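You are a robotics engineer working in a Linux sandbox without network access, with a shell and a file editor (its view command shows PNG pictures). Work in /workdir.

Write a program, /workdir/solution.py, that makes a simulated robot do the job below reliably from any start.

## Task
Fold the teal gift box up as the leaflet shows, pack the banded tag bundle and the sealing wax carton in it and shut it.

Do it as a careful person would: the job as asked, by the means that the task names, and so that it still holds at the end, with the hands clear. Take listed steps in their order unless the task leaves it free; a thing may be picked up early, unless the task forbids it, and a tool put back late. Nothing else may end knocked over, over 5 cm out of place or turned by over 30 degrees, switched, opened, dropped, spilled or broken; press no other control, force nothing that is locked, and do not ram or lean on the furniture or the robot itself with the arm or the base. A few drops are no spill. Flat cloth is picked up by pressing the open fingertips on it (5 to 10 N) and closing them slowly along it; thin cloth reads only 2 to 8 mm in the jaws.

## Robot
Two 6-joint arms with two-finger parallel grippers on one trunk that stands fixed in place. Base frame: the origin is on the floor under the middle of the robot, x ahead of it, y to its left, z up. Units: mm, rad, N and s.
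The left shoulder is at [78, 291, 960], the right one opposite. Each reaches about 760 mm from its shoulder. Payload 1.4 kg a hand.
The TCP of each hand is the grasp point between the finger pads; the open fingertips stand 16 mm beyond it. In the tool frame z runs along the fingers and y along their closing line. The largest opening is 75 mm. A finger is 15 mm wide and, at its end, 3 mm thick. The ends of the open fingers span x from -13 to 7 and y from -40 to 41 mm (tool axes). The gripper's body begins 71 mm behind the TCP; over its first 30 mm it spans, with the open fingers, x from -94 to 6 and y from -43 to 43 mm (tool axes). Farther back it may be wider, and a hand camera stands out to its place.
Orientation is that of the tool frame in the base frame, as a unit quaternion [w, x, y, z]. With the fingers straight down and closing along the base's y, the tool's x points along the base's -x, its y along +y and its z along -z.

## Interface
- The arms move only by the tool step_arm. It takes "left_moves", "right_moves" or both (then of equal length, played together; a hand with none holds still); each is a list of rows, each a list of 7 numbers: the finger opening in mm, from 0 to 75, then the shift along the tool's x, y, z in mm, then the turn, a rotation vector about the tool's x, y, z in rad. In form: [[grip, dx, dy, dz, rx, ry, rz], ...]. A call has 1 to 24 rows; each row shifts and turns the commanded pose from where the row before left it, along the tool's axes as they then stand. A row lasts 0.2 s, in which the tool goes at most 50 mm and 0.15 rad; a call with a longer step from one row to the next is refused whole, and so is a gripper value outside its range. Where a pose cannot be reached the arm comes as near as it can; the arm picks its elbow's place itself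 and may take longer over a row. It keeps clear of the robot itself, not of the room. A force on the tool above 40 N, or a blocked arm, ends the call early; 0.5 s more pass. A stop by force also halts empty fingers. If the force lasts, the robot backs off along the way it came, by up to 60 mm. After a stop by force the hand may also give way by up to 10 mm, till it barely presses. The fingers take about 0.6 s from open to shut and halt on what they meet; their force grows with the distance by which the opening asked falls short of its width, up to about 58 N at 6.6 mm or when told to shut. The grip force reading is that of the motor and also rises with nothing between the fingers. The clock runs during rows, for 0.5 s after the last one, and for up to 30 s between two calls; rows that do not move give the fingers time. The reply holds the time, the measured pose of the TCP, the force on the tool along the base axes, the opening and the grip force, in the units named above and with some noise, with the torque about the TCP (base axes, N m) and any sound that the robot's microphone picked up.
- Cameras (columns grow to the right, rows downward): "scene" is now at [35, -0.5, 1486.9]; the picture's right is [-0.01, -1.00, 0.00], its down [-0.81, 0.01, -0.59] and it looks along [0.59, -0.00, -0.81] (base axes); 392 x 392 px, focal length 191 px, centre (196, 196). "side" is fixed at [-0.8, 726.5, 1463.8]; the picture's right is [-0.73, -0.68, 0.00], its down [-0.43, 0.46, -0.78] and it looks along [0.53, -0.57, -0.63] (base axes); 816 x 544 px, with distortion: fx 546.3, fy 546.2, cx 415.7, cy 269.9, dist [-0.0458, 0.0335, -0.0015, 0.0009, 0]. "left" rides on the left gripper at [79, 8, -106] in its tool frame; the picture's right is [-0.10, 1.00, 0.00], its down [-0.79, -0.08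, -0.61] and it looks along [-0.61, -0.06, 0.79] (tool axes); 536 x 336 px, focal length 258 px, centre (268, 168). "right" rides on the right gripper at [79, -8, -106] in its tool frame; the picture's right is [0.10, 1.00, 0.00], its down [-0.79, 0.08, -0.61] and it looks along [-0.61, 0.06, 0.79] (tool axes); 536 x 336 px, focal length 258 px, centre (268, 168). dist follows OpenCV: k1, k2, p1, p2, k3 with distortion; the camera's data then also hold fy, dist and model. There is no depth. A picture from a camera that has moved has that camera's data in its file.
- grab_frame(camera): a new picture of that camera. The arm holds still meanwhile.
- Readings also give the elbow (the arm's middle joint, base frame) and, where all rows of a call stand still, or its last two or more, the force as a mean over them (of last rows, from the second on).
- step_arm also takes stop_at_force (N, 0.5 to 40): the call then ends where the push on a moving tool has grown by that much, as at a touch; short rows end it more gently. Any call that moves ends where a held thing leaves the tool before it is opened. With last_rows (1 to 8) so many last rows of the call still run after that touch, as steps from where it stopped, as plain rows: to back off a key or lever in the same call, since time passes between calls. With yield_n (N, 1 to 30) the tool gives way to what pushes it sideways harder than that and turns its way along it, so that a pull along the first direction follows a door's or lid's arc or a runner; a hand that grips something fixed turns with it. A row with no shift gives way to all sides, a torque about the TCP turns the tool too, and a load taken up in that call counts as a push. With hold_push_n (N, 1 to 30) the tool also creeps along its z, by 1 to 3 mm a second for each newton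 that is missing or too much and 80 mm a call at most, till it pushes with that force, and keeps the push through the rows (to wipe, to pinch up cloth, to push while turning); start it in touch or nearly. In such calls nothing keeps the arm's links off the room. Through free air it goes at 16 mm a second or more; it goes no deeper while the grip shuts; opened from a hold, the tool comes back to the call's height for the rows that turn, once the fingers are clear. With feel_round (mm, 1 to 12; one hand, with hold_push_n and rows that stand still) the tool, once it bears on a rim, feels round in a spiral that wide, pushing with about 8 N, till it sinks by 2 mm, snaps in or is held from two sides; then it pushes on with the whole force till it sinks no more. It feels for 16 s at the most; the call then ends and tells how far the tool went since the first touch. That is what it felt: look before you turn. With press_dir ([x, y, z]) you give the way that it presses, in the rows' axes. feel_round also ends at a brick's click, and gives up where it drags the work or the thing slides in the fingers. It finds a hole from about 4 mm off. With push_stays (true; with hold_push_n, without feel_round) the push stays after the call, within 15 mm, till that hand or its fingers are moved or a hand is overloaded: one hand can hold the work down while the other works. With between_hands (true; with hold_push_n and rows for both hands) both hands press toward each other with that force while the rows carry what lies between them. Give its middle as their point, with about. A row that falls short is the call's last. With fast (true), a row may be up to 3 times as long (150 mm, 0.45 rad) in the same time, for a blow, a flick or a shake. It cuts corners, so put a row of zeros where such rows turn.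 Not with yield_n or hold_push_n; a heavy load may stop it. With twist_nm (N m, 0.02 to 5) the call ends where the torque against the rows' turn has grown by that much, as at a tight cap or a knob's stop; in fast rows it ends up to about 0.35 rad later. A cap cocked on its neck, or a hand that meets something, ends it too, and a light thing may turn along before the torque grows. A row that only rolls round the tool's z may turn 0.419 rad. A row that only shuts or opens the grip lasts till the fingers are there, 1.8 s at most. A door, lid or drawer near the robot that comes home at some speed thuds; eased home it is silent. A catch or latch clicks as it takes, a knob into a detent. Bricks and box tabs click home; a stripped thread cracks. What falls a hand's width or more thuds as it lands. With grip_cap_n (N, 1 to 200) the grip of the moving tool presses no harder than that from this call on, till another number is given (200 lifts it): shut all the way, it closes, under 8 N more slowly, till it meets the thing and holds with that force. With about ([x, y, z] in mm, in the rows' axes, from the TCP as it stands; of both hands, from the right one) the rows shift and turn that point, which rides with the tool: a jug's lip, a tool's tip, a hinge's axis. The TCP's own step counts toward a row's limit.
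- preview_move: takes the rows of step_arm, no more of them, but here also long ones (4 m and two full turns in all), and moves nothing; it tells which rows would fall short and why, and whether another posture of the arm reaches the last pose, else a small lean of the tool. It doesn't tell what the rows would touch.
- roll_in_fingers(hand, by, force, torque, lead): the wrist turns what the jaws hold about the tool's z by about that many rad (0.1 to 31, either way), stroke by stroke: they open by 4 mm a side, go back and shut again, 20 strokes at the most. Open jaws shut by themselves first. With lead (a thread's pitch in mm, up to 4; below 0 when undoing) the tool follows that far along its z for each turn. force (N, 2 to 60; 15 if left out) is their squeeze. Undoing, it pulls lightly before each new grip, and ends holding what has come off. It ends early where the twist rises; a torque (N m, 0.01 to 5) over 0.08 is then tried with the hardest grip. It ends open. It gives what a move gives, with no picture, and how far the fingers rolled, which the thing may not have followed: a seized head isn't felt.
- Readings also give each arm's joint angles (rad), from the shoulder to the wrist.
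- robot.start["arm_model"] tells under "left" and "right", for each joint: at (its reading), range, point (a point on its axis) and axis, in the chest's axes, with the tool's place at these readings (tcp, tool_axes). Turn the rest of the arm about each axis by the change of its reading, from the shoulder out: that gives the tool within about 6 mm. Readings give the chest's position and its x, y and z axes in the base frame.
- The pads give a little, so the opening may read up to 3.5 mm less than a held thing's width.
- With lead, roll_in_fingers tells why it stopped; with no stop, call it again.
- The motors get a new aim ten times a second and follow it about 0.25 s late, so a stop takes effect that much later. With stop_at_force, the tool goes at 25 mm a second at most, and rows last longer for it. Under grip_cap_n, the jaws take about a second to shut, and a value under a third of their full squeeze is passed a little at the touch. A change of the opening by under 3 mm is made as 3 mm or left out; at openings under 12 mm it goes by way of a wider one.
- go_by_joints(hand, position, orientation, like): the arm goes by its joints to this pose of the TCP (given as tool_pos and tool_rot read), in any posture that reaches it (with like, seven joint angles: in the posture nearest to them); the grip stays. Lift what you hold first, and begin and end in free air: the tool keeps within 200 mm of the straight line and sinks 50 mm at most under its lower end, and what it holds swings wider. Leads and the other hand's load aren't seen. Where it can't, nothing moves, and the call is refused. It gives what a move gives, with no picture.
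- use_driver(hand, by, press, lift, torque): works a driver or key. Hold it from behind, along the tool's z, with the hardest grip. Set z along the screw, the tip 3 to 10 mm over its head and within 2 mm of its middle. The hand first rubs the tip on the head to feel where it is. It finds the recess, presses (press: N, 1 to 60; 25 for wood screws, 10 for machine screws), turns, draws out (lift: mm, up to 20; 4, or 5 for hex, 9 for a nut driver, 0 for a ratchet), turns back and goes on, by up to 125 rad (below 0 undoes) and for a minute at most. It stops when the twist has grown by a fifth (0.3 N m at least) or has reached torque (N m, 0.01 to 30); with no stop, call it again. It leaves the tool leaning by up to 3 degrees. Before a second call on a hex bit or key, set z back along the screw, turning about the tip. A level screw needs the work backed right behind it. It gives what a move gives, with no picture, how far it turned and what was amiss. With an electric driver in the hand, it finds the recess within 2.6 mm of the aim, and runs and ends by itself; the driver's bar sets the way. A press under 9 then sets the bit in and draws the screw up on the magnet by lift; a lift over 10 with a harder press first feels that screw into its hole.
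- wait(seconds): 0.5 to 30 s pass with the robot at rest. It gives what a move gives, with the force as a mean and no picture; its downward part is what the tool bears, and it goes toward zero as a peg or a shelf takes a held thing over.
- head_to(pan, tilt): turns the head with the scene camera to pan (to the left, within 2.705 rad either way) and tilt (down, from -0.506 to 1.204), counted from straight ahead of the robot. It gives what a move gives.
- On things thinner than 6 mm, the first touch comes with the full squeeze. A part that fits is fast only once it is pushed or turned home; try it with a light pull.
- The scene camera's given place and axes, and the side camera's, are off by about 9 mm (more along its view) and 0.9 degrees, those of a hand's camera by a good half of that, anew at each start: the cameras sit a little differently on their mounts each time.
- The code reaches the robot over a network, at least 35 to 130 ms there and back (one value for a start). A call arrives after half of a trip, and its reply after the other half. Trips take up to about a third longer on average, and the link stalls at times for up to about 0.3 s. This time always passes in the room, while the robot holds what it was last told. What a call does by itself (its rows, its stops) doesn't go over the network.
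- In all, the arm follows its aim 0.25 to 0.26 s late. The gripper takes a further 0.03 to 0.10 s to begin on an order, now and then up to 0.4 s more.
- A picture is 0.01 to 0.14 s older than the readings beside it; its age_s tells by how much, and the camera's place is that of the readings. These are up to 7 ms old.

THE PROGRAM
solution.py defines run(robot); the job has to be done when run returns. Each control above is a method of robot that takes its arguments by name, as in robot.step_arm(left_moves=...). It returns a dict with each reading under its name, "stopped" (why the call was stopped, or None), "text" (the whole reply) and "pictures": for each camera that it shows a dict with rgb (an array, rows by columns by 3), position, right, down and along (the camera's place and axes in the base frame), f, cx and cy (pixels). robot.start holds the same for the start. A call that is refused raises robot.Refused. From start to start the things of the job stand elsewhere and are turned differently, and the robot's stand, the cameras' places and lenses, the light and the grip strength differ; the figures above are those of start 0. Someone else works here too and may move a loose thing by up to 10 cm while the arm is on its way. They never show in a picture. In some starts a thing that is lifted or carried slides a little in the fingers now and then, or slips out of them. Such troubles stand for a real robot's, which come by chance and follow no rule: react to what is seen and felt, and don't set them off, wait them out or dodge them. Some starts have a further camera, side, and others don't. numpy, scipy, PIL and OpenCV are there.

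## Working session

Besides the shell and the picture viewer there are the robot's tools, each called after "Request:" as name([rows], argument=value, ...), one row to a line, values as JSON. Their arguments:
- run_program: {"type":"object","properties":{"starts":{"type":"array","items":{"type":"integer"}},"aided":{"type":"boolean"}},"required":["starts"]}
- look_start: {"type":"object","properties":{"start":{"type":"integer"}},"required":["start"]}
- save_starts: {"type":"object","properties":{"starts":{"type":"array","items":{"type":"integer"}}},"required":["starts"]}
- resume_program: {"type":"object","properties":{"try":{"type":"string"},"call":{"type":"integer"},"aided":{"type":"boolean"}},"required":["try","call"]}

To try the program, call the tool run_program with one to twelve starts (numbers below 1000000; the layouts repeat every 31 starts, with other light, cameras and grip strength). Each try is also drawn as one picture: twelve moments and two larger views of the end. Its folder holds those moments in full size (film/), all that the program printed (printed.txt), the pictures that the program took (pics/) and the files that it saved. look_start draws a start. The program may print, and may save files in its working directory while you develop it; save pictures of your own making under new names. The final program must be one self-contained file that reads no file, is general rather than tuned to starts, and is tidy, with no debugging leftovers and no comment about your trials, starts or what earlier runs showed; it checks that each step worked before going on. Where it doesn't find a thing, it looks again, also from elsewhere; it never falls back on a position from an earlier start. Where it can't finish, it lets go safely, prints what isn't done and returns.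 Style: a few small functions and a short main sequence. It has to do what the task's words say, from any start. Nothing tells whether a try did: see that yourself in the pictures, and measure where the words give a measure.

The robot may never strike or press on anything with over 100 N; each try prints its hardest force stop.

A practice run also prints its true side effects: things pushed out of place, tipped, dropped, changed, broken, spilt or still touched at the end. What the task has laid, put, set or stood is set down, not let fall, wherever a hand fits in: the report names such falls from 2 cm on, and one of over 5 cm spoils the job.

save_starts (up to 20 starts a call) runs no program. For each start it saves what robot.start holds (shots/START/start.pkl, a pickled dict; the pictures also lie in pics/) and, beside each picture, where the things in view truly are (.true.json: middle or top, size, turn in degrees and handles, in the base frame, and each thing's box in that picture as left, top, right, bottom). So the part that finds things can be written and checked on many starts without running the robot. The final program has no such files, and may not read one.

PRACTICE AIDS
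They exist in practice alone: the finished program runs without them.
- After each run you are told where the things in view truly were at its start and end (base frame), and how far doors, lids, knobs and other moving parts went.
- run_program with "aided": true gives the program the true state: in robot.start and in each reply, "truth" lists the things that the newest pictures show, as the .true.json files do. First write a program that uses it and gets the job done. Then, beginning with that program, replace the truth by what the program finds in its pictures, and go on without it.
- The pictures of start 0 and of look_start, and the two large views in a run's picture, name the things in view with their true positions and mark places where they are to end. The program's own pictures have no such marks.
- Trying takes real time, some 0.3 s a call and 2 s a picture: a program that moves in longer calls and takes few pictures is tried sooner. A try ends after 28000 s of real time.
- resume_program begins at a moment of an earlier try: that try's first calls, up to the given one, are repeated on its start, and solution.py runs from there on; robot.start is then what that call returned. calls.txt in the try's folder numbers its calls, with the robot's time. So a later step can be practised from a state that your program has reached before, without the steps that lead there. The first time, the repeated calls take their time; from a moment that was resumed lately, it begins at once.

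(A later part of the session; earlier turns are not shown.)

```bash
cd /workdir; wc -l src/*.py; cat src/i_pack.py
```

```text
   202 src/a_geo.py
    89 src/b_box.py
   336 src/c_see.py
   289 src/d_move.py
   100 src/e_find.py
   288 src/f_plan.py
   224 src/g_fold.py
   193 src/h_front.py
   229 src/i_pack.py
   167 src/j_shut.py
    84 src/k_main.py
  2201 total


# ---------------------------------------------------------------- packing

BOARD, THICK = 6, 16


class Item:
    """A thing to pack, known by the white paper on its top. `paper` is that paper's length and width; a band runs down the sides."""

    def __init__(self, name, width, paper, banded):
        self.name, self.width, self.paper, self.banded = name, width, vec(*paper), banded
        self.place = None

    def pattern(self, rim, floor, side):
        """Points just inside the paper's outline, and just outside each of its edges. `side` tells which flank is in view."""
        inner, outers = [], []
        for axis, sign in product((0, 1), (-1, 1)):
            z = floor + (0 if self.banded and (axis, sign) == (1, side) else THICK)
            for points, beyond in ((inner, -rim), (outers, rim)):
                edge = np.outer(np.linspace(-.8, .8, 7), self.paper / 2)
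                edge[:, axis] = sign * (self.paper[axis] / 2 + beyond)
                points.append(raised(edge, z))
        return np.vstack(inner + [raised([(0, 0)] * 4, floor + THICK)]), outers

    def locate(self, rig, picture, middle, reach, floor=BOARD):
        """The best place near `middle` in a picture, with its contrast."""
        r, _, b = cv2.split(cv2.GaussianBlur(picture['rgb'].astype(np.float32), (0, 0), .6))
        pale = np.where(np.isnan(picture['teal']), .75, np.where(picture['teal'] > .08, .55, np.clip(b / (r + 3), .5, 1)))
        eye = rig.belief.camera(picture)[:3, 3]
        for rim, steps in ((6, (4, 4, 10)), (5 if picture['name'] == 'scene' else 2.5, (1, 1, 2))):
            towards = apply(inv(flat_pose(*middle)), eye)
            side = np.sign(towards[1]) * (rim < 5 and abs(towards[1]) > 24)
            contrast, middle = best_place(rig, picture, pale, *self.pattern(rim, floor, side), *around(middle, reach, steps))
            reach = (7, 7, 12)
        return contrast, middle

    def refine(self, rig, picture):
        """Corrects the item's place from a hand's picture; tells whether it is still about there."""
        contrast, place = self.locate(rig, picture, self.place, (24, 24, 30))
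        if contrast > .1:
            self.place = place
        return contrast > .1

    def away_from(self, point):
        return np.r_[self.place[:2] - point[:2], 0]

    def crowded_by(self, other):
        """Tells whether another item lies where a finger has to come down."""
        beside = apply(flat_pose(*self.place), [(0, side * (self.width / 2 + 12), 0) for side in (-1, 1)])
        return (abs(apply(inv(flat_pose(*other.place)), beside)[:, :2]) < (58, other.width / 2 + 9)).all(1).any()


def find_items(rig, items, packed):
    """Looks for the items in a scene picture, trying the palest spots but those in the box where something is packed."""
    for pan, tilt in ((None, None), (-.3, .9), (0, 1.)):
        rig.park(*HANDS)
        if pan is not None:
            rig.take(rig.robot.head_to(pan=pan, tilt=tilt))
        picture = rig.picture('scene')
        if spot_items(rig, picture, items, packed):
            return
    raise Trouble(' or '.join(f'the {item.name}' for item in items) + ' cannot be found')


def spot_items(rig, picture, items, packed):
    cells = np.stack(np.meshgrid(np.arange(220, 880, 4), np.arange(-480, 250, 4), TABLE + BOARD + THICK), -1)[:, :, 0]
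    r, _, b = (seen_at(rig, picture, image, cells, 0) for image in cv2.split(picture['rgb'].astype(np.float32)))
    pale = np.where(seen_at(rig, picture, picture['teal'], cells) < .08, np.clip(b / (r + 3), .5, 1), .6)
    blobs = gaussian_filter(pale, 3) - gaussian_filter(pale, 8)
    peaks = (blobs == maximum_filter(blobs, 9)) & (blobs > .015) & (rig.table.inside(cells) > 0)
    for spot in packed:
        peaks &= norm((cells - apply(rig.belief.box(), spot))[..., :2], axis=-1) > 40
    spots = cells[peaks][np.argsort(-blobs[peaks])[:10]]
    for item in items:
        found = [item.locate(rig, picture, (x, y, 0), (28 if item.paper[0] > 50 else 12,) * 2 + (90,)) for x, y, _ in spots]
        contrast, item.place = max(found, key=lambda one: one[0], default=(0, None))
        if contrast < .08:
            return False
        spots = spots[norm(spots[:, :2] - item.place[:2], axis=1) > 50]
    return True


SLOTS = [(37, 4, 90), (-37, 4, 90), (0, 38, 0), (0, -30, 0)]     # pairs of places side by side in the box


def grasp(item, flip, skew, tilt, pitch, width):
    """The aim that takes an item across its width, in the frame of the floor under its middle."""
    height = 2 + 7.5 * abs(sin(pitch)) + width / 2 * abs(sin(tilt))
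    return Aim((0, 0, height), hand_axes(90 + 180 * flip + skew, tilt, 90 + skew, pitch), width)


def pick_aims(rig, item, **hold):
    aim = grasp(item, width=75 if hold['skew'] else item.width + 24, **hold).seen_from(inv(rig.belief.box()) @ flat_pose(*item.place, TABLE + BOARD))
    shut = aim.but(opening=item.width, grip=0)
    return dict(above=[aim.shifted(0, 0, 66)], down=[aim.shifted(0, 0, 26), *still(aim.but(pace=10), 2)], grip=still(shut, 8),
                lift=[shut.shifted(0, 0, 12).but(pace=8), shut.shifted(0, 0, 76).but(pace=25)], free=[aim, aim, aim.shifted(0, 0, 62)])


def put_aims(item, slot, turn, **hold):
    u, v, heading = SLOTS[slot]
    aim = grasp(item, width=item.width, **{**hold, 'flip': 0, 'skew': 0}).seen_from(flat_pose(u, v, heading + turn, 2 * HALF))
    held, loose = aim.but(grip=0), aim.but(opening=item.width + 13)
    return dict(above=[held.shifted(0, 0, 76)], down=[held.shifted(0, 0, 14).but(pace=18), *still(held.shifted(0, 0, -3).but(pace=5), 2)],
                free=[loose, loose, loose.shifted(0, 0, 20).but(pace=12), loose.shifted(0, 0, 75)])


def put_move(rig, item, slots, tilts=(0,), pitches=range(-40, 41, 10)):
    return Move(rig, RIGHT, lambda **option: put_aims(item, **option), ('base',), slot=(slots, 0), turn=((0, 180), 0), tilt=(tilts, 0), pitch=(pitches, 0))


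def slide_aims(rig, item, way, lean, roll):
    x, y, _ = item.away_from(SHOULDER[RIGHT])
    heading, to_box = np.degrees(np.arctan2(y, x)), inv(rig.belief.box())
    aim = Aim(vec(*item.place[:2], TABLE + BOARD + THICK + 3) - 5 * unit(way), hand_axes(heading + 90 + roll, lean, heading), 0, push=(0, 0, -4))
    end = aim.shifted(*way).but(push=aim.push + 2 * unit(way), pace=12)
    stages = dict(above=[aim.eased(*(0, 0, 50) - 50 * unit(vec(x, y, 0)))], down=landing(aim), along=[end], free=[end.eased(0, 0, 1), end.eased(0, 0, 55)])
    return {stage: [one.seen_from(to_box) for one in aims] for stage, aims in stages.items()}


def slide(rig, item, way):
    """Slides an item along under a lightly pressing fingertip; tells whether that could be tried."""
    move = Move(rig, RIGHT, lambda **option: slide_aims(rig, item, way, **option), lean=(range(10, 61, 5), .0005), roll=((-90, -60, 0, 60, 90), 0))
    move.choose()
    if move.score < -.3 or rig.table.inside(item.place + way) < 60:
        return False
    move.come()
    move.do('above')
    if item.refine(rig, rig.picture(RIGHT)):
        move.rebuild()
        move.do('down', 'along', 'free')
    return True


def slide_within_reach(rig, item):
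    """Slides a far item toward the arm, and a near one off the box."""
    out = item.away_from(SHOULDER[RIGHT])
    return slide(rig, item, -np.clip(norm(out) - 510, 60, 130) * unit(out) if norm(out) > 470 else 50 * unit(item.away_from(rig.belief.place)))


def plan_transfer(rig, item, slots, wishes):
    """The moves that pick an item up and put it down with one and the same grip; None if the item or the box was moved to that end."""
    tilts, pitches, here = (0, -6, 6), range(-40, 41, 10), rig.belief.place[None]
    pick = Move(rig, RIGHT, lambda **hold: pick_aims(rig, item, **hold), flip=FLIPS, skew=((0, -15, 15, -28, 28), .002), tilt=(tilts, .004), pitch=(pitches, .0005))
    picks = pick.scores(here).reshape(-1, len(tilts) * len(pitches))
    if picks.max() < 0 and slide_within_reach(rig, item):
        return None
    put = put_move(rig, item, slots, tilts, pitches)
    put.costs += np.resize(np.maximum(min(picks.max(), .02) - picks.max(0), 0), len(put.costs))
    if make_room(rig, [put], wishes, 0):
        return None
    puts = put.scores(here).reshape(-1, picks.shape[1])
    grip = (np.minimum(picks.max(0), puts.max(0)) + .2 * (picks.max(0) + puts.max(0))).argmax()
    if picks[:, grip].max() < -.04 and slide_within_reach(rig, item):
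        return None
    for move, scores in ((pick, picks), (put, puts)):
        move.settle_on(scores[:, grip].argmax() * picks.shape[1] + grip)
    return pick, put


def holds(rig, item):
    return -7 < rig.arms[RIGHT].width - item.width < 6


def pick_up(rig, item, pick):
    """Looks closely at the item and takes it; tells whether it is in the hand."""
    pick.come()
    pick.do('above', grip_cap_n=200)
    if not item.refine(rig, rig.picture(RIGHT)):
        return False
    pick.rebuild()
    pick.do('above', 'down')
    if rig.off_aim(RIGHT, pick.aims['down'][-1])[2] < 7 and pick.do('grip', grip_cap_n=11) and holds(rig, item):
        return pick.do('lift') and holds(rig, item)
    pick.let_go()
    return False


def carry_in(rig, item, put):
    """Takes the held item down to its place in the box; tells whether it got there."""
    put.rebuild()
    rig.travel(RIGHT, put.aims['above'][0], 78, gently=True)
    if not holds(rig, item):
        return False
    rig.belief.unsettle(3, 1.5)
    if not rig.look(RIGHT):
        rig.belief.unsettle(40, 12)
        rig.look('scene')
    put.do('above', 'down')
    off = rig.off_aim(RIGHT, put.aims['down'][-1])
    return off[2] < 22 and norm(off[:2]) < 15


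def transfer(rig, item, pick, put):
    """Tells whether the item is seen lying in the box. If it doesn't get there, it is laid back."""
    if pick_up(rig, item, pick) and carry_in(rig, item, put):
        put.let_go()
        sight(rig, RIGHT)
        u, v, heading = SLOTS[put.option['slot']]
        middle = (*apply(rig.belief.box(), (u, v, 0))[:2], heading + rig.belief.place[2])
        return any(item.locate(rig, rig.picture(camera), middle, (24, 24, 30), 2 * HALF)[0] > .08 for camera in (RIGHT, 'scene'))
    if rig.arms[RIGHT].opening == 0 and rig.arms[RIGHT].width > 25:
        pick.rebuild()
        rig.travel(RIGHT, pick.aims['lift'][-1], gently=True)
        rig.go({RIGHT: still(pick.aims['grip'][0].but(pace=12), 2)})
        pick.let_go()
    return False


def pack(rig, wishes):
    items, packed = [Item('sealing wax carton', 42, (88, 35), False), Item('banded tag bundle', 48, (36, 48), True)], []
    make_room(rig, [put_move(rig, items[0], (slot,), pitches=(-20, 0, 20)) for slot in (0, 1)], wishes, .03)
    for _ in range(12):
        find_items(rig, items, packed)
        item, *others = sorted(items, key=lambda one: norm(one.away_from(SHOULDER[RIGHT])))
        spot = apply(inv(rig.belief.box()), (*item.place[:2], TABLE))
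        if abs(spot).max() > 68:
            if any(item.crowded_by(other) and slide(rig, item, 40 * unit(item.away_from(other.place))) for other in others):
                continue
            slots = [max(range(len(SLOTS)), key=lambda slot: norm(SLOTS[slot][:2] - packed[0][:2]))] if packed else range(len(SLOTS))
            moves = plan_transfer(rig, item, slots, wishes)
            if not (moves and transfer(rig, item, *moves)):
                continue
            spot = vec(*SLOTS[moves[1].option['slot']][:2], 0)
        items.remove(item)
        packed.append(spot)
        if not items:
            return
    raise Trouble(' and '.join(f'the {item.name}' for item in items) + ' could not be put in')
```

```bash
cd /workdir; cat src/f_plan.py; cat src/k_main.py
```

```text
# ---------------------------------------------------------------- choosing how to do a thing

PITCHES, FLIPS = (range(-30, 31, 10), .002), ((0, 1), 0)
BULK = 26           # so many of a hand's balls belong to its body and camera


class Move:
    """The ways in which a hand could do one thing, perhaps while the other makes the move `holder`.

    build(**option) gives the aims, stage by stage, from 'above' to 'free'. Each choice is a pair: its values
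    and their cost per unit. The fingers may meet the panels in `touches`; `folds` tells for some stages which
    creases stand otherwise by their end. A way's score is the arm's room to its limits (rad) less the costs.
    """

    def __init__(self, rig, hand, build, touches=(), folds=(), holder=None, **choices):
        self.rig, self.hand, self.build, self.holder = rig, hand, build, holder
        self.options = [dict(zip(choices, values)) for values in product(*[values for values, _ in choices.values()])]
        built = [build(**option) for option in self.options]
        self.tools, self.points, self.pushes, balls = (
            np.array([[get(aims[-1]) for aims in stages.values()] for stages in built])
            for get in (Aim.tool, lambda aim: aim.point, lambda aim: aim.push, lambda aim: aim.balls(True)))
        clear = (balls[:, :, :BULK, 2] - balls[:, :, :BULK, 3]).min((1, 2))
        for k, stage in enumerate(built[0]):
            frames = panel_frames({**rig.belief.angles(), **dict(folds).get(stage, {})})
            clear = np.min([clear, box_gap(balls[:, k, :BULK], frames) - 4, box_gap(balls[:, k, BULK:], frames, touches)], 0)
        self.costs = .012 * np.maximum(6 - clear, 0) + [sum(norm(option[key]) * choices[key][1] for key in option) for option in self.options]

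    def asked(self, boxes):
        """The joint angles at the end of each stage, and those to ask for there."""
        q = self.rig.belief.joints(self.hand, boxes @ self.tools)
        return q, pushing(self.hand, q, self.points, turned(boxes, self.pushes))

    def scores(self, places):
        """For each place of the box, the score of each option."""
        hand, boxes = self.hand, flat_pose(*places.T)[:, None, None]
        (q, asked), tools = self.asked(boxes), boxes @ self.tools
        tips = turned(tools, self.points) + tools[..., :3, 3]
        pin, other = map(self.rig.table.inside, (tips, tips - turned(tools, self.points * (0, 2, 0))))
        borne = np.where(self.pushes[..., 2] < -7, np.minimum(pin, abs(other + 14) - 14) / 200 + .01, 1)
        room = np.min([joint_room(q), joint_room(asked), borne], 0).min(-1)
        far = np.maximum(norm((tips - SHOULDER[hand])[..., :2], axis=-1).max(-1) - 420, 0)
        costs = self.costs + .0002 * far + .004 * abs(q[..., 0, :] - self.rig.arms[hand].q).max(-1)
        hopeful = (room > -.05) & (costs < .3)
        room[hopeful] = np.minimum(room[hopeful], .05 + body_room(hand, arm_balls(hand, asked[hopeful], 75)).min(-1) / 200)
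        return np.minimum(room, .14) - 4 * np.maximum(.04 - room, 0) - costs

    def spaces(self, place, numbers, stages=slice(None)):
        """The balls that the arm fills in the course of some options."""
        asked = self.asked(flat_pose(*place))[1][numbers][:, stages]
        return arm_balls(self.hand, asked, 60)[:, :, 7:].reshape(len(numbers), -1, 4).astype(np.float32)

    def ways(self, places, tries=3):
        """For each place the best score, the option that has it, and the holder's option that keeps clear of that."""
        if not self.holder:
            return [(own.max(), own.argmax(), None) for own in self.scores(places)]
        found = []
        for place, own, other in zip(places, self.scores(places), self.holder.scores(places)):
            mine, theirs = np.argsort(-own)[:tries], np.argsort(-other)[:60]
            near = np.maximum(APART + 12 - gap(self.spaces(place, mine)[:, None], self.holder.spaces(place, theirs, [0, -2])), 0)
            both = .8 * np.minimum.outer(own[mine], other[theirs]) + .2 * np.maximum.outer(own[mine], other[theirs]) - .004 * near
            i, k = divmod(both.argmax(), len(theirs))
            found.append((both.max(), mine[i], theirs[k]))
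        return found

    def fitness(self, places):
        return vec(*[way[0] for way in self.ways(places)])

    def choose(self):
        self.score, own, other = self.ways(self.rig.belief.place[None], 10)[0]
        self.settle_on(own)
        if self.holder:
            self.holder.settle_on(other)

    def settle_on(self, number):
        self.number, self.option, self.space = number, self.options[number], self.spaces(self.rig.belief.place, [number])[0]

    def rebuild(self):
        self.aims = self.build(**self.option)

    def do(self, *stages, brace=0, meanwhile='hold', **options):
        """Runs some stages. The holder meets that share of their sideways push, and may go through a stage of its own."""
        ways = {self.hand: [aim for stage in stages for aim in self.aims[stage]]}
        if brace:
            holds = self.holder.aims[meanwhile][-(meanwhile == 'hold'):]
            ways[self.holder.hand] = [hold.but(push=hold.push - brace * aim.push * (1, 1, 0))
                                      for aim, hold in zip(ways[self.hand], holds + holds[-1:] * len(ways[self.hand]))]
        return self.rig.go(ways, **options)

    def come(self):
        """Brings the hand above its work; tells whether it had far to go."""
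        self.rebuild()
        rig, above = self.rig, self.aims['above'][0]
        far = rig.arms[self.hand].lost or abs(rig.belief.joints(self.hand, rig.belief.box() @ above.tool()) - rig.arms[self.hand].q).max() > .3
        if far:
            rig.travel(self.hand, above)
        return far

    def take_hold(self):
        if 'grip' in self.aims:
            self.do('above', 'down', grip_cap_n=200)
            self.do('grip', grip_cap_n=32)
            if not 1 < self.rig.arms[self.hand].width + 3.5 < 14:
                self.let_go()
                return False
            return self.do('hold')
        return self.do('above', 'down', 'hold')

    def let_go(self):
        return self.do('free', grip_cap_n=200) or self.do('free')

    def lag(self, stage):
        """How far the hand is from the end of a stage."""
        return norm(self.rig.off_aim(self.hand, self.aims[stage][-1]))

    def begin(self, choose=True):
        """Brings the hand above its work and the holder into touch, and makes the aims from a fresh look."""
        holder = self.holder
        for _ in range(4):
            if choose:
                self.choose()
            if gap(self.rig.commanded_balls(OTHER[self.hand]), self.space) < APART + 4:
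                self.rig.park(OTHER[self.hand])
            if self.come() or holder:
                self.do('above', grip_cap_n=200)
                if not sight(self.rig, self.hand, 2, 1):
                    continue
            if holder:
                holder.come()
                if not (holder.take_hold() and sight(self.rig, self.hand, 2, 1)):
                    continue
            return self.rebuild()
        raise Trouble('the hands do not get to the box')


def across(origin, heading, along, pitch, flip):
    """A maker of aims for jaws that close along x, which runs from `origin` toward `heading`.

    `tilt` swings the fingertips toward +x. `finger` is -1 or 1 for the tip on that side, 0 for the middle.
    """
    frame, s, corner = flat_pose(*origin, heading, 0), -1 if flip else 1, 7.5 * abs(sin(pitch))

    def at(x, z, tilt, width, finger=0, push=(0, 0), pace=40, grip=None):
        return Aim((x - corner * sin(tilt), along, z + corner * cos(tilt)), hand_axes(180 * flip, tilt, 0, pitch * s), width,
                   (0, finger * s * width / 2, TIP), (push[0], 0, push[1]), pace, grip).seen_from(frame)
    return at


def stroke(at, *lines):
    """Aims for the lower one of two leaning fingers, three from each line to the next.

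    A line holds the fingertip's place (ahead and up), the hand's tilt, its opening, and its push ahead and down.
    """
    return [at(x, z, tilt, width, -1, (ahead, -down), grip=width * (width > 14))
            for a, b in zip(lines, lines[1:]) for x, z, tilt, width, ahead, down in np.linspace(a, b, 4)[1:]]


def touching(frames, name, spot, axes, width=0, point=FINGERTIPS, drop=0):
    """The aim at which a finger just touches a panel's outer face near a spot, and the way out from there."""
    back = unit(np.maximum(-frames[name][:3, 2], (-1, -1, 1e-6)))
    place = apply(frames[name], (*spot, 0))
    place[2] = max(place[2] - drop, 5)
    aim = Aim(place + 50 * back, axes, width, point)
    balls, out = aim.balls()[hand_balls(round(width))[:, 1] * point[1] >= 0], 50.
    for _ in range(25):
        free = panel_gap(balls, frames, name)
        if free < .2 or out < -15:
            break
        out, balls = out - free, balls - free * np.r_[back, 0]
    return aim.but(place=place + out * back), back


def bearing(rig, hand, u, v):
    """The heading from a shoulder to a spot, in the box's frame."""
    x, y, _ = apply(inv(rig.belief.box()), SHOULDER[hand])
    return np.degrees(np.arctan2(v - y, u - x))


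def view_move(rig, hand, u, v, height, roll):
    heading = bearing(rig, hand, u, v)

    def build(lean, nearer):
        return dict(above=[Aim((u - nearer * cos(heading), v - nearer * sin(heading), height), hand_axes(heading + 90 + roll, lean, heading), 75)])
    return Move(rig, hand, build, lean=(range(0, 46, 5), .001), nearer=((0, -40, 40, 80, 120), .0004))


def press_move(rig, hand, spots, force, folds=()):
    """Shut fingers press on one of the spots, which are given best first."""
    def build(spot, roll, lean, toward):
        aim = Aim((*spots[spot], 4), hand_axes(heading + 90 + roll, lean, heading + toward), 0, push=(0, 0, -force))
        return dict(above=[aim.eased(0, 0, 72)], down=landing(aim)[:3], hold=landing(aim)[3:], free=[aim.eased(0, 0, 1), aim.eased(0, 0, 72)])
    heading = bearing(rig, hand, *spots[0])
    return Move(rig, hand, build, ('base',) if abs(spots[0][1]) < 80 else ('base', 'back', 'lid'), dict.fromkeys(('down', 'hold'), dict(folds)),
                spot=(range(len(spots)), .002), roll=((-80, -40, 0, 40, 80), 0), lean=((5, 20, 35, 48), .0006), toward=((-35, 0, 35), 0))


def pinch_move(rig, hand, force, alongs, tilts=(), sides=(1, -1)):
    """The jaws take a side wall and press it down. With tilts for the hand to choose from, they set it upright."""
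    def build(side, along, pitch, flip, tilt):
        at, angle = across((94 * side, 0), 90 - 90 * side, along * side, pitch, flip), rig.belief.angles()[SIDES[side]]
        x, tilt = 25 * cos(angle), tilt if tilts else (angle - 90) / 2
        shut, loose = at(0 if tilts else x, 25, tilt, 3, grip=0), at(x + .25 * max(tilt, 0), 25, tilt, 40, pace=25)
        return dict(above=[loose.shifted(0, 0, 50)], down=[loose], grip=still(shut, 6), hold=[shut.but(push=(0, 0, -force))],
                    free=[shut, loose, loose, loose.eased(0, 0, 50)])
    return Move(rig, hand, build, tuple(SIDES.values()), side=(sides, 0), along=alongs, pitch=PITCHES, flip=FLIPS,
                tilt=(tilts or (0,), .004))


# ---------------------------------------------------------------- moving the box to where the arms reach

SIDES = {1: 'far', -1: 'near'}


def standing(rig):
    return [side for side, name in SIDES.items() if rig.belief.angles()[name] > 60]


def table_room(rig, places, margin=12):
    """By how much (mm) the box would have more room at each place than it needs from other things and the table's edge."""
    angles, boxes = rig.belief.angles(), flat_pose(*places.T)
    shadow = [apply(frame, raised(RIMS[name][::4])) for name, frame in panel_frames(angles).items()]
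    if angles['front'] < 75:            # for the hands that raise the front wall and fold the ears
        shadow.append(raised([(u, -190 if angles['front'] < 37 else -150) for u in (-60, 0, 60)]))
    if min(angles['far front ear'], angles['far back ear']) < 60:
        shadow.append(raised([(150, v) for v in range(-130, 131, 65)]))
    inside = rig.table.inside(apply(boxes, raised([(-94, -87), (-94, 87), (0, 220)]))) + (15, 15, -35)
    return np.minimum(rig.table.room(apply(boxes, np.vstack(shadow))).min(1) - margin, inside.min(1))


def make_room(rig, needs, wishes=list, enough=.08, again=True):
    """Moves the box if the needed moves are hard where it lies, to where they, and the wished ones, are easier. Tells whether it did."""
    here = rig.belief.place.copy()
    room = table_room(rig, here[None])[0]
    if room > -6 and min(move.fitness(here[None])[0] for move in needs) > enough:
        return False
    shifts = product(range(-120, 121, 30), range(-200, 201, 40), range(-54, 55, 18) if standing(rig) else (0,))
    shifts = np.array(sorted(shifts, key=norm))
    fits = [table_room(rig, here + t * shifts, 12 + 12 * (t < 1)) > min(room - 14, 0) * (t < 1) for t in (.2, .4, .6, .8, 1)]
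    shifts = shifts[np.all(fits, 0) | ~shifts.any(1)]
    effort = abs(shifts) @ (.00005, .00005, .00015)
    effort[0] = .01 * max(-room - 6, 0) - .015
    effort += np.maximum(abs((here + shifts)[:, 1:] - (160, 5)) - (200, 42), 0) @ (.0005, .002)       # not far to the side, nor much turned
    promise = np.min([move.scores(here + shifts).max(1) for move in needs], 0) - effort
    best = np.unique(np.r_[0, np.argsort(-promise)[:30]])
    places = here + shifts[best]
    value = np.min([move.fitness(places) for move in needs], 0) - effort[best]
    for move in wishes():
        value += .2 * np.clip(move.fitness(places), -.05, .1)
    movers = ([pinch_move(rig, hand, 0, ((0, -35, 35), .0003), sides=standing(rig)) for hand in HANDS] if standing(rig) else
              [press_move(rig, LEFT, [(0, 40), (-40, 40), (40, 40)], 7.5)])
    carried = np.hstack([mover.scores(places) for mover in movers])
    carried = np.minimum(carried, carried[0])
    value[1:] += np.minimum(carried[1:].max(1), 0)
    if value.argmax():
        which, number = divmod(carried[value.argmax()].argmax(), len(movers[0].options))
        movers[which].settle_on(number)
        rig.park(OTHER[movers[which].hand])
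        for _ in range(3):
            shift_box(rig, movers[which], places[value.argmax()])
            if norm((rig.belief.place - places[value.argmax()])[:2]) < 22:
                break
        if again:
            make_room(rig, needs, wishes, min(enough, -.02), False)
    return value.argmax() > 0


def shift_box(rig, mover, goal):
    """Slides the box over the table, by a side wall or under a pressing finger."""
    belief, hand = rig.belief, mover.hand
    mover.begin(choose=False)
    if not mover.take_hold():
        return
    start, hold, before = belief.place.copy(), mover.aims['hold'][-1], rig.tool(hand)
    held = hold.place + rig.off_aim(hand, hold)
    toward = unit((goal - start) * (1, 1, 0))
    carried = 1 if 'grip' in mover.aims else .69        # card under a pressing finger lags behind
    goal = start + (goal - start) / carried * (1, 1, 'grip' in mover.aims)
    drag = -.6 * hold.push[2] * toward
    way = [hold.seen_from(flat_pose(*(start + t * (goal - start)))) for t in (.05, .25, .5, .75, 1)]
    rig.go({hand: [aim.but(push=aim.push + drag, pace=18) for aim in way] + way[-1:]}, pose())
    D = rig.tool(hand) @ inv(before)
    belief.place[2] += np.degrees(np.arctan2(D[1, 0] - D[0, 1], D[0, 0] + D[1, 1])) * ('grip' in mover.aims)
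    belief.place[:2] += carried * (apply(rig.tool(hand), hold.point) - apply(belief.box(), held))[:2]
    mover.let_go()
    if 'grip' in mover.aims:
        belief.expect(SIDES[mover.option['side']], 80, 3)
    sight(rig, hand, 8 / carried, 4 / carried)


# ---------------------------------------------------------------- the job

# Where each hand hovers to learn its own errors from the flat blank: u, v, height, roll.
VIEWS = {RIGHT: [(-40, -130, 110, 0), (30, -120, 70, 55), (-80, -90, 65, -55)],
         LEFT: [(-20, 60, 110, 0), (0, 210, 80, -50), (0, -60, 70, 50), (50, 20, 65, -65)]}


def survey(rig):
    rig.table = Table(rig, search(rig, (450, 170, 5), (190, 210, 54)))
    for hand, views in VIEWS.items():
        for view in views:
            view_move(rig, hand, *view).begin()
        rig.park(hand)
    picture = rig.picture('scene')
    rig.table = Table(rig, picture if rig.look('scene', picture) else search(rig, rig.belief.place.copy(), (112, 112, 36)))


def front_moves(rig):
    return [*roll_moves(rig), fold_move(rig, 'top')]


def fold_sides(rig):
    """The inner wall's crease is eased first, while the blank still lies flat."""
    fold(rig, 'inner', lambda: [fold_move(rig, name) for name in SIDES.values()])
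    first, second = sorted(SIDES.values(), key=lambda name: -fold_move(rig, name).fitness(rig.belief.place[None])[0])
    fold(rig, first, lambda: [fold_move(rig, second)])
    fold(rig, second, lambda: front_moves(rig))
    fold(rig, first)


def fold_front(rig):
    ears = [name for name in CREASES if name.endswith(' ear')]
    make_room(rig, [ear_move(rig, name) for name in ears], lambda: front_moves(rig), .03)
    fold_ears(rig, ears, lambda: front_moves(rig))
    fold(rig, 'top', lambda: roll_moves(rig))
    fold_ears(rig, [name for name in ears if 'front' in name], lambda: roll_moves(rig))
    lock_front(rig)


def fold_lid(rig):
    names = ['flap', 'far wing', 'near wing', 'far wing']
    for i, name in enumerate(names):
        fold(rig, name, lambda: [fold_move(rig, later) for later in names[i + 1:3]])


def pack_box(rig):
    pack(rig, lambda: lid_moves(rig))


def shut_box(rig):
    fold_lid(rig)
    fold_ears(rig, ['far back ear', 'near back ear'])
    make_room(rig, [lift_move(rig), *lid_moves(rig)], enough=.05)
    shut(rig)


def withdraw(rig):
    """Eases off, opens the jaws and takes both hands away."""
    for hand in HANDS:
        T = rig.tool(hand)
        here = Aim(apply(T, FINGERTIPS), T[:3, :3], min(rig.arms[hand].width + 15, 75))
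        rig.go({hand: [here, here]}, pose(), grip_cap_n=200)
        rig.rise(hand, 110)
    rig.park(*HANDS)


STEPS = [('find the blank', survey), ('fold up the sides', fold_sides), ('fold in the ears and lock the front wall', fold_front),
         ("fold up the lid's wings and flap", fold_lid), ('pack the tag bundle and the wax carton', pack_box), ('shut the box', shut_box)]


def run(robot):
    rig = Rig(robot)
    for done, (_, step) in enumerate(STEPS):
        try:
            step(rig)
        except Exception as trouble:
            print(f'Stopped: {trouble}. Not done:', '; '.join(name for name, _ in STEPS[done:]) + '.')
            break
    else:
        print('The box is folded, packed and shut.')
    with suppress(Exception):
        withdraw(rig)
```

```bash
cd /workdir; cat src/g_fold.py; cat src/e_find.py
```

```text
# ---------------------------------------------------------------- creasing panels with one hand

# The crease's middle, the heading outward, the panel's length, the angle to fold to, the angle that should stay, and the least that will do.
FOLDS = {'far': ((94, 0), 0, 51.2, 150, 78, 70), 'near': ((-94, 0), 180, 51.2, 150, 78, 70), 'inner': ((0, -144.3), -90, 47.7, 92, 33, 19),
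         'top': ((0, -137.6), -90, 54.4, 168, 80, 54), 'flap': ((0, 300.6), 90, 42.4, 110, 55, 47),
         'far wing': ((89.6, 235), 0, 42.9, 168, 87, 79), 'near wing': ((-89.6, 235), 180, 42.9, 168, 87, 79)}
DIP = -3.3          # the tilt at which both open fingertips should meet the table
PAIR = ('top', 'inner')


def bent(rig, name):
    """How far a panel stands up; the two creases at the top of the front wall count as one."""
    angles = rig.belief.angles()
    return sum(angles[one] for one in (PAIR if name in PAIR else [name]))


def expect_all(rig, angles, spread):
    for name, angle in angles.items():
        rig.belief.expect(name, angle, spread)


def expect_bent(rig, name, angle, spread):
    if name not in PAIR:
        return rig.belief.expect(name, angle, spread)
    share = .5 if name == 'top' else .1
    expect_all(rig, {'top': angle * share}, 1 + .3 * share * angle)
    expect_all(rig, {'inner': angle * (1 - share)}, 6 + .35 * angle)
    rig.belief.learn(lambda x: x[Belief.ANGLE + CREASES.index('top'):][:2].sum(), angle, spread)
    rig.belief.loosen(('near', 'far', 'near front ear', 'far front ear'), 2)


def lift_aims(at, angle, length, goal, tilt, dip, most):
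    """One finger pins the card inside the crease, the other clamps the panel's edge, and the hand tips about the first."""
    edge = length * cos(angle) + HALF * sin(angle)
    inset = min(67 - edge, most) if angle < 12 else min(69 - edge, 30)
    wide, grip = min(75, inset + edge + 9), inset * cos(tilt) + length * max(cos(goal - tilt), 0) + HALF

    def pinned(tilt, force, grip=grip, pace=40, width=inset + edge):
        return at(-inset, 2, tilt, width, -1, (0, -force), pace, grip)
    down = pinned(dip, 25, None, width=wide)
    return dict(above=[at(9 - inset, 70, 0, wide, -1)], land=[at(9 - inset, 28, dip, wide, -1), *landing(down)], level=still(down, 2),
                grip=still(pinned(dip + 1.2 * (angle > 12), 25), 6),
                fold=[pinned(dip + 3, 25), pinned(tilt, 25, pace=22), *still(pinned(tilt, 25), 3)],
                free=[pinned(tilt, 22, 75), pinned(tilt - 5, 12, 75), at(-inset, 7, tilt - 10, 75, -1), at(-inset - 4, 70, 5, 75, -1)])


def overfold_aims(at, angle, length, goal):
    """One finger pins the card far inside the crease; the other draws the standing panel over, its tip on an arc."""
    inset = min(max(52, length + 3), 68 - length * cos(angle) - HALF * sin(angle))
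    arc = [(inset + .58 * inset * cos(a) + HALF * sin(a), .58 * inset * sin(a) - HALF * cos(a) - HALF) for a in np.linspace(58, goal, 9)]
    arc = [(np.degrees(np.arctan2(z, x)), min(np.hypot(x, z), 75)) for x, z in arc]
    way = [tuple(np.array((3, 75)) * (1 - t) + np.array(arc[0]) * t) for t in (.33, .67)] + arc

    def pinned(tilt, width, force, pace=40):
        return at(-inset, 2, tilt, width, -1, (0, -force), pace, width - 1.5 * (force > 20 and width < 72))
    return dict(above=[at(-inset, 70, 3, 75, -1)], land=landing(pinned(3, 75, 20)),
                fold=[pinned(*step, 21 + i, 15) for i, step in enumerate(way[:7])],
                more=[pinned(*step, 27, 25) for step in way[7:]] + still(pinned(*way[-1], 27), 13),
                free=[pinned(*way[7], 18), pinned(*way[4], 10), pinned(15, 75, 4), at(-inset, 10, 10, 75, -1), at(-inset, 70, 5, 75, -1)])


def scrape_aims(at, angle, length, tilt):
    """One finger pins the front wall. The other stands the inner wall up, then scrapes up from its foot, and so drags the strip
    between the two walls along: of two creases so close together, the first to give would take all of a plain fold."""
    edge = length * cos(angle) + HALF * sin(angle)
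    inset, rocking = min(68 - edge, 30), np.clip(52 - angle, 0, 15)

    def pinned(tilt, width, force=25, pace=40, grip=inset * cos(tilt) + HALF):
        return at(-inset, 2, tilt, width, -1, (0, -force), pace, grip)
    down, foot = pinned(3, min(75, inset + max(edge, 8) + 9), grip=None), inset + 9
    closing = zip((0, .3, .6, .9, 1, 1, .7, .35, 0, 0, 0, 0), np.linspace(inset + max(edge, 9), foot, 12))
    end = pinned(tilt, .8 * inset)
    return dict(above=[down.eased(0, 0, 68)], land=landing(down),
                grip=[pinned(3 + rocking * share, width, grip=foot - 3) for share, width in closing],
                fold=[pinned(6, foot), end.but(pace=22), *still(end, 4)],
                free=[pinned(tilt, 50, 22, grip=75), pinned(tilt - 5, 75, 12, grip=75), at(-inset, 7, tilt - 10, 75, -1), at(-inset - 4, 70, 5, 75, -1)])


def fold_move(rig, name):
    origin, heading, length, goal = FOLDS[name][:4]
    lifting = bent(rig, name) < 38 or name in PAIR

    def build(along, pitch, flip, less, dip=DIP):
        at, angle = across(origin, heading, along, pitch, flip), bent(rig, name)
        if name == 'top':
            return scrape_aims(at, angle, length, 44 - less)
        if lifting:
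            return lift_aims(at, angle, length, goal, 44 - less, dip, 4.5 if name == 'inner' else 30)
        return overfold_aims(at, angle, length, goal)
    slides = (0, -15, 15) if 'wing' in name else (0, -25, 25) if name in PAIR else (0, -35, 35)
    touches = [other for other in PANELS if name in lineage(other)] + lineage(name)[1:2 + (name == 'inner')]
    return Move(rig, LEFT, build, touches, along=(slides, .0004), pitch=(range(-20, 21, 10), .003) if bent(rig, name) < 12 else PITCHES,
                flip=FLIPS, less=((0, 8, 15) if lifting else (0,), .002))


def level(move, dip):
    """Tips the hand till the outer finger rests on the table too."""
    for _ in range(4):
        if dip != DIP:
            move.aims = move.build(**move.option, dip=dip)
            move.do('level')
        if move.rig.outer_share(move.hand, move.aims['level'][0]) > .1:
            return
        dip -= 1.2


def lift(move, before, misses):
    """Clamps a panel that is still low and tips it up; tells whether the stroke was completed."""
    if before < 28:
        level(move, DIP - misses % 3)
    squeeze = ((15, 17, 12, 19) if before < 28 else (26, 15, 20, 12))[misses % 4]
    move.do('grip', grip_cap_n=min(squeeze - 2, 20))
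    return move.do('fold', 'free', grip_cap_n=squeeze)


def scrape(move):
    """Scrapes only once the jaws have closed up to the foot of the wall."""
    for _ in range(3):
        move.do('grip', grip_cap_n=20)
        if move.rig.arms[move.hand].width < move.aims['grip'][-1].opening + 6:
            break
        move.aims['grip'] = move.aims['grip'][4:]
    return move.do('fold', 'free', grip_cap_n=28)


def fold(rig, name, wishes=list):
    """Folds a panel again and again till it stays far enough up. A side wall's last fold has to start from nearly there."""
    origin, _, _, goal, enough, least = FOLDS[name]
    misses, start = 0, bent(rig, name)
    for cycle in range(14):
        before = bent(rig, name)
        if before > np.interp(misses, (0, 4), (enough, least)) and (start > least or name not in SIDES.values()):
            return
        move = fold_move(rig, name)
        make_room(rig, [move], wishes, .02 if cycle else .05)
        move.begin()
        done = move.do('above', 'land', grip_cap_n=200)
        if done and 'grip' in move.aims:
            done = scrape(move) if name == 'top' else lift(move, before, misses)
            expect_bent(rig, name, min(1.2 * before + 18, SET * goal), 15)
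        elif done:
            done = move.do('fold', 'more', 'free', grip_cap_n=45)
            expect_bent(rig, name, max(before, SET * goal), 12)
        if not done:
            rig.go({move.hand: [aim.eased() for aim in move.aims['free'][-2:]]}, grip_cap_n=200)
        sight(rig, move.hand, 7, 2.5)
        if name not in PAIR and rig.belief.doubt(name) > 3.4:
            rig.belief.loosen([name], 12)
            view_move(rig, move.hand, *origin, 115, 0).begin()
        misses, start = misses + (bent(rig, name) < before + 4), before * done
    if bent(rig, name) < least:
        raise Trouble(f'the {name} crease does not stay folded')


# ---------------------------------------------------------------- the ears

EARS = {'front': (RIGHT, -1, 148, 76), 'back': (LEFT, 1, 160, 84)}      # the hand, the sign of v, the angle to fold to, the angle that has to stay


def ear_aims(frames, name, rest, steps, axes):
    """The edge of one open finger swings the ear in; then the jaws squeeze it toward the side wall."""
    side, t = PANELS[name][0], EARS[name.split()[1]][1]
    s, push, squeeze = 1 if side == 'far' else -1, [], []
    outer = np.sign(axes[0, 1]) * s
    point, balls = (0, -outer * 31, TIP), hand_balls(62)[BULK:]
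    finger = (balls[balls[:, 1] * outer < 0, :3] - point) @ axes.T
    finger = finger[finger[:, 2] < 22]
    for angle in steps:
        along, inward = t * frames[angle][name][:3, 1], frames[angle][name][:3, 2]
        lead = finger[(finger @ (inward - .3 * along)).argmax()]
        aim, back = touching(frames[angle], name, (118 * s, t * (83.3 + 45 - lead @ along)), axes, 62, point)
        if not push:
            push.append(aim.shifted(*12 * back))
        if angle <= max(110, rest):
            push.append(aim.but(push=-back * 1.3 * np.clip(1.5 * (angle - rest), 0, .65 * angle + 8) / 45, pace=15))
            continue
        for _ in range(2):
            other = aim.balls()[BULK:][outer * hand_balls(round(aim.opening))[BULK:, 1] > 0]
            width = np.clip(aim.opening - panel_gap(other, frames[angle], side), 4, 62)
            aim = aim.but(opening=width, point=(0, -outer * width / 2, TIP), pace=15)
        squeeze.append(aim)
    return dict(above=[push[0].shifted(0, 0, 52)], down=push[:1], push=push[1:], squeeze=squeeze + still(squeeze[-1], 10),
                free=[aim.eased() for aim in (*squeeze[::-1], *push[:0:-1][:2])] + [push[-2].eased(0, 0, 55)])


def ear_move(rig, name):
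    (hand, t, last, _), s = EARS[name.split()[1]], 1 if 'far' in name else -1

    @lru_cache(None)
    def swung(angles):
        rest = dict(angles)[name]
        steps = [rest] + [a for a in (25, 50, 70, 90, 110, 122, 135, 148) if rest + 5 < a < last - 4] + [last]
        return {a: panel_frames({**dict(angles), name: a}) for a in steps}, rest, steps

    def build(flip, yaw, lean, pitch):
        frames, rest, steps = swung(tuple(rig.belief.angles().items()))
        return ear_aims(frames, name, rest, steps, hand_axes(180 - 180 * flip + yaw, lean, yaw, pitch))
    holder = press_move(rig, OTHER[hand], [(0, -45 * t), (-40 * s, -45 * t), (-40 * s, 0)], 13)
    return Move(rig, hand, build, (name, PANELS[name][0]), holder=holder, flip=((0, 1), .02 * (t < 0)), yaw=((0, -22, 22), .001),
                lean=((0, -10, 12), .002), pitch=((0, -15, 15, -30, 30), .0015))


def fold_ears(rig, names, wishes=list):
    for name in names:
        (_, _, last, enough), side, tried = EARS[name.split()[1]], PANELS[name][0], []
        for attempt in range(4):
            if rig.belief.angles()[name] > enough - 2 * attempt:
                break
            move = ear_move(rig, name)
            move.costs[tried] += .03
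            make_room(rig, [move], wishes, .02 - .03 * attempt)
            move.begin()
            tried.append(move.number)
            move.do('above', 'down', 'push', 'squeeze', grip_cap_n=14)
            reached = move.lag('squeeze') < 10
            move.let_go()
            rig.belief.expect(name, SET * last if reached else rig.belief.angles()[name], 14 if reached else 25)
            rig.belief.expect(side, rig.belief.angles()[side], 3)
            move.holder.let_go()
            sight(rig, move.hand)
        if rig.belief.angles()[name] < enough - 10:
            raise Trouble(f'the {name} does not stay folded in')


# ---------------------------------------------------------------- finding things

def seen_at(rig, picture, image, points, outside=np.nan):
    """The values of an image at the pixels that show these points of the base frame."""
    pixels = project(picture, apply(inv(rig.belief.camera(picture)), points))
    return map_coordinates(image, [pixels[..., 1], pixels[..., 0]], order=1, cval=outside)


def best_place(rig, picture, image, inner, outers, *ranges):
    """The (x, y, yaw) at which an image is higher at the inner points than at any group of outer ones, with that contrast."""
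    shifts, best = raised(list(product(*ranges[:2])), TABLE), (-np.inf, None)
    for yaw in ranges[2]:
        inside, *outside = (seen_at(rig, picture, image, shifts[:, None] + apply(flat_pose(0, 0, yaw, 0), points), 0).mean(1)
                            for points in (inner, *outers))
        scores = inside - (np.mean(outside, 0) + np.max(outside, 0)) / 2
        if scores.max() > best[0]:
            best = (scores.max(), vec(*shifts[scores.argmax(), :2], yaw))
    return best


def around(middle, reach, steps):
    return [m + np.arange(-(r // step), r // step + 1) * step for m, r, step in zip(middle, reach, steps)]


def find_box(rig, picture, middle, reach):
    """Searches a scene picture for the box, folded as it is believed to be."""
    frames = panel_frames(rig.belief.angles())
    inner = np.vstack([apply(frames[name], raised(.85 * rim[::8, :2] + .15 * rim[:, :2].mean(0))) for name, rim in RIMS.items()])
    T = inv(rig.belief.camera(picture)) @ flat_pose(*middle)
    ring = raised([(u, v) for u in range(-190, 191, 18) for v in range(-240, 391, 18)])
    met = [np.isfinite(first_hit({name: T @ F for name, F in frames.items()}, apply(T, ring + (*step, 0))).min(0))
           for step in ((0, 0), (28, 0), (-28, 0), (0, 28), (0, -28))]
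    teal = np.where(np.isnan(picture['teal']), .4, picture['teal'] > .14)
    contrast, place = best_place(rig, picture, teal, inner, [ring[~met[0] & np.any(met[1:], 0)]], *around(middle, reach, (14, 14, 6)))
    if contrast > .35:
        rig.belief.assume(Belief.PLACE, place, (14, 14, 4))
    return contrast > .35 and rig.look('scene', picture)


def search(rig, middle, reach):
    """Takes both arms out of the way and finds the box with the scene camera; gives the picture."""
    rig.park(*HANDS)
    for pan, tilt in ((None, None), (.3, 1.), (-.1, .85)):
        if pan is not None:
            rig.take(rig.robot.head_to(pan=pan, tilt=tilt))
        picture = rig.picture('scene')
        if find_box(rig, picture, middle, reach):
            return picture
    raise Trouble('the box cannot be found')


def sight(rig, hand, shift=3, turn=1.5):
    """Looks at the box, which may have moved a little. Tells whether that hand saw it; if not, it was found from afar."""
    for more in (1, 5):
        rig.belief.unsettle(shift * more, turn * more)
        if rig.look(hand):
            return True
    search(rig, rig.belief.place.copy(), (112, 112, 36))
    return False


class Table:
    """Where the table's near edge runs and where its top is free, from a scene picture of the flat blank."""
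    CELL, CORNER, SHAPE = 5, vec(100, -600), (160, 280)

    def __init__(self, rig, picture):
        cells = raised(self.CORNER + self.CELL * np.indices(self.SHAPE).reshape(2, -1).T, TABLE)
        r, g, b, teal = (seen_at(rig, picture, image, cells).reshape(self.SHAPE)
                         for image in (*cv2.split(picture['rgb'].astype(np.float32)), picture['teal']))
        blank = np.zeros(self.SHAPE, np.uint8)
        for _, _, _, outline in PANELS.values():
            cv2.fillConvexPoly(blank, np.round(self.index(apply(rig.belief.box(), raised(outline)))[:, ::-1]).astype(np.int32), 1)
        away, yellow = distance_transform_edt(blank == 0) * self.CELL, (2 * g - r - b) / (r + g + 20)
        usual = np.nanpercentile(yellow[(away > 15) & (away < 60) & (teal < 0)], 70)
        self.bare = (teal < .05) & ((yellow > .55 * usual) | (np.minimum(r, g) > 246))
        self.edge = self.near_edge(binary_opening(self.bare, np.ones((4, 4))), away > 15)
        taken = ~self.bare & (away > 15) & np.isfinite(teal) & (self.inside(cells).reshape(self.SHAPE) > 12)
        taken = binary_opening(taken, np.ones((3, 3)))
        self.free = (distance_transform_edt(~taken) - distance_transform_edt(taken)) * self.CELL

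    def index(self, points):
        return (points[..., :2] - self.CORNER) / self.CELL

    def near_edge(self, bare, uncovered):
        """The line x = a + b y on which most columns of the map begin to be table."""
        first, columns = bare.argmax(0), np.arange(self.SHAPE[1])
        ok = bare.any(0) & uncovered[np.maximum(first - 1, 0), columns]
        x, y = (self.CORNER + self.CELL * np.c_[first, columns][ok]).T
        lines = product(np.arange(120, 500, 3), np.linspace(-.25, .25, 51))
        return max(lines, key=lambda line: (abs(x - line[0] - line[1] * y) < 6).sum())

    def inside(self, points):
        """How far points lie beyond the near edge."""
        return points[..., 0] - self.edge[0] - self.edge[1] * points[..., 1] - 8

    def room(self, points):
        """How far points lie from other things."""
        return map_coordinates(self.free, np.moveaxis(self.index(points), -1, 0), order=1, mode='nearest')
```

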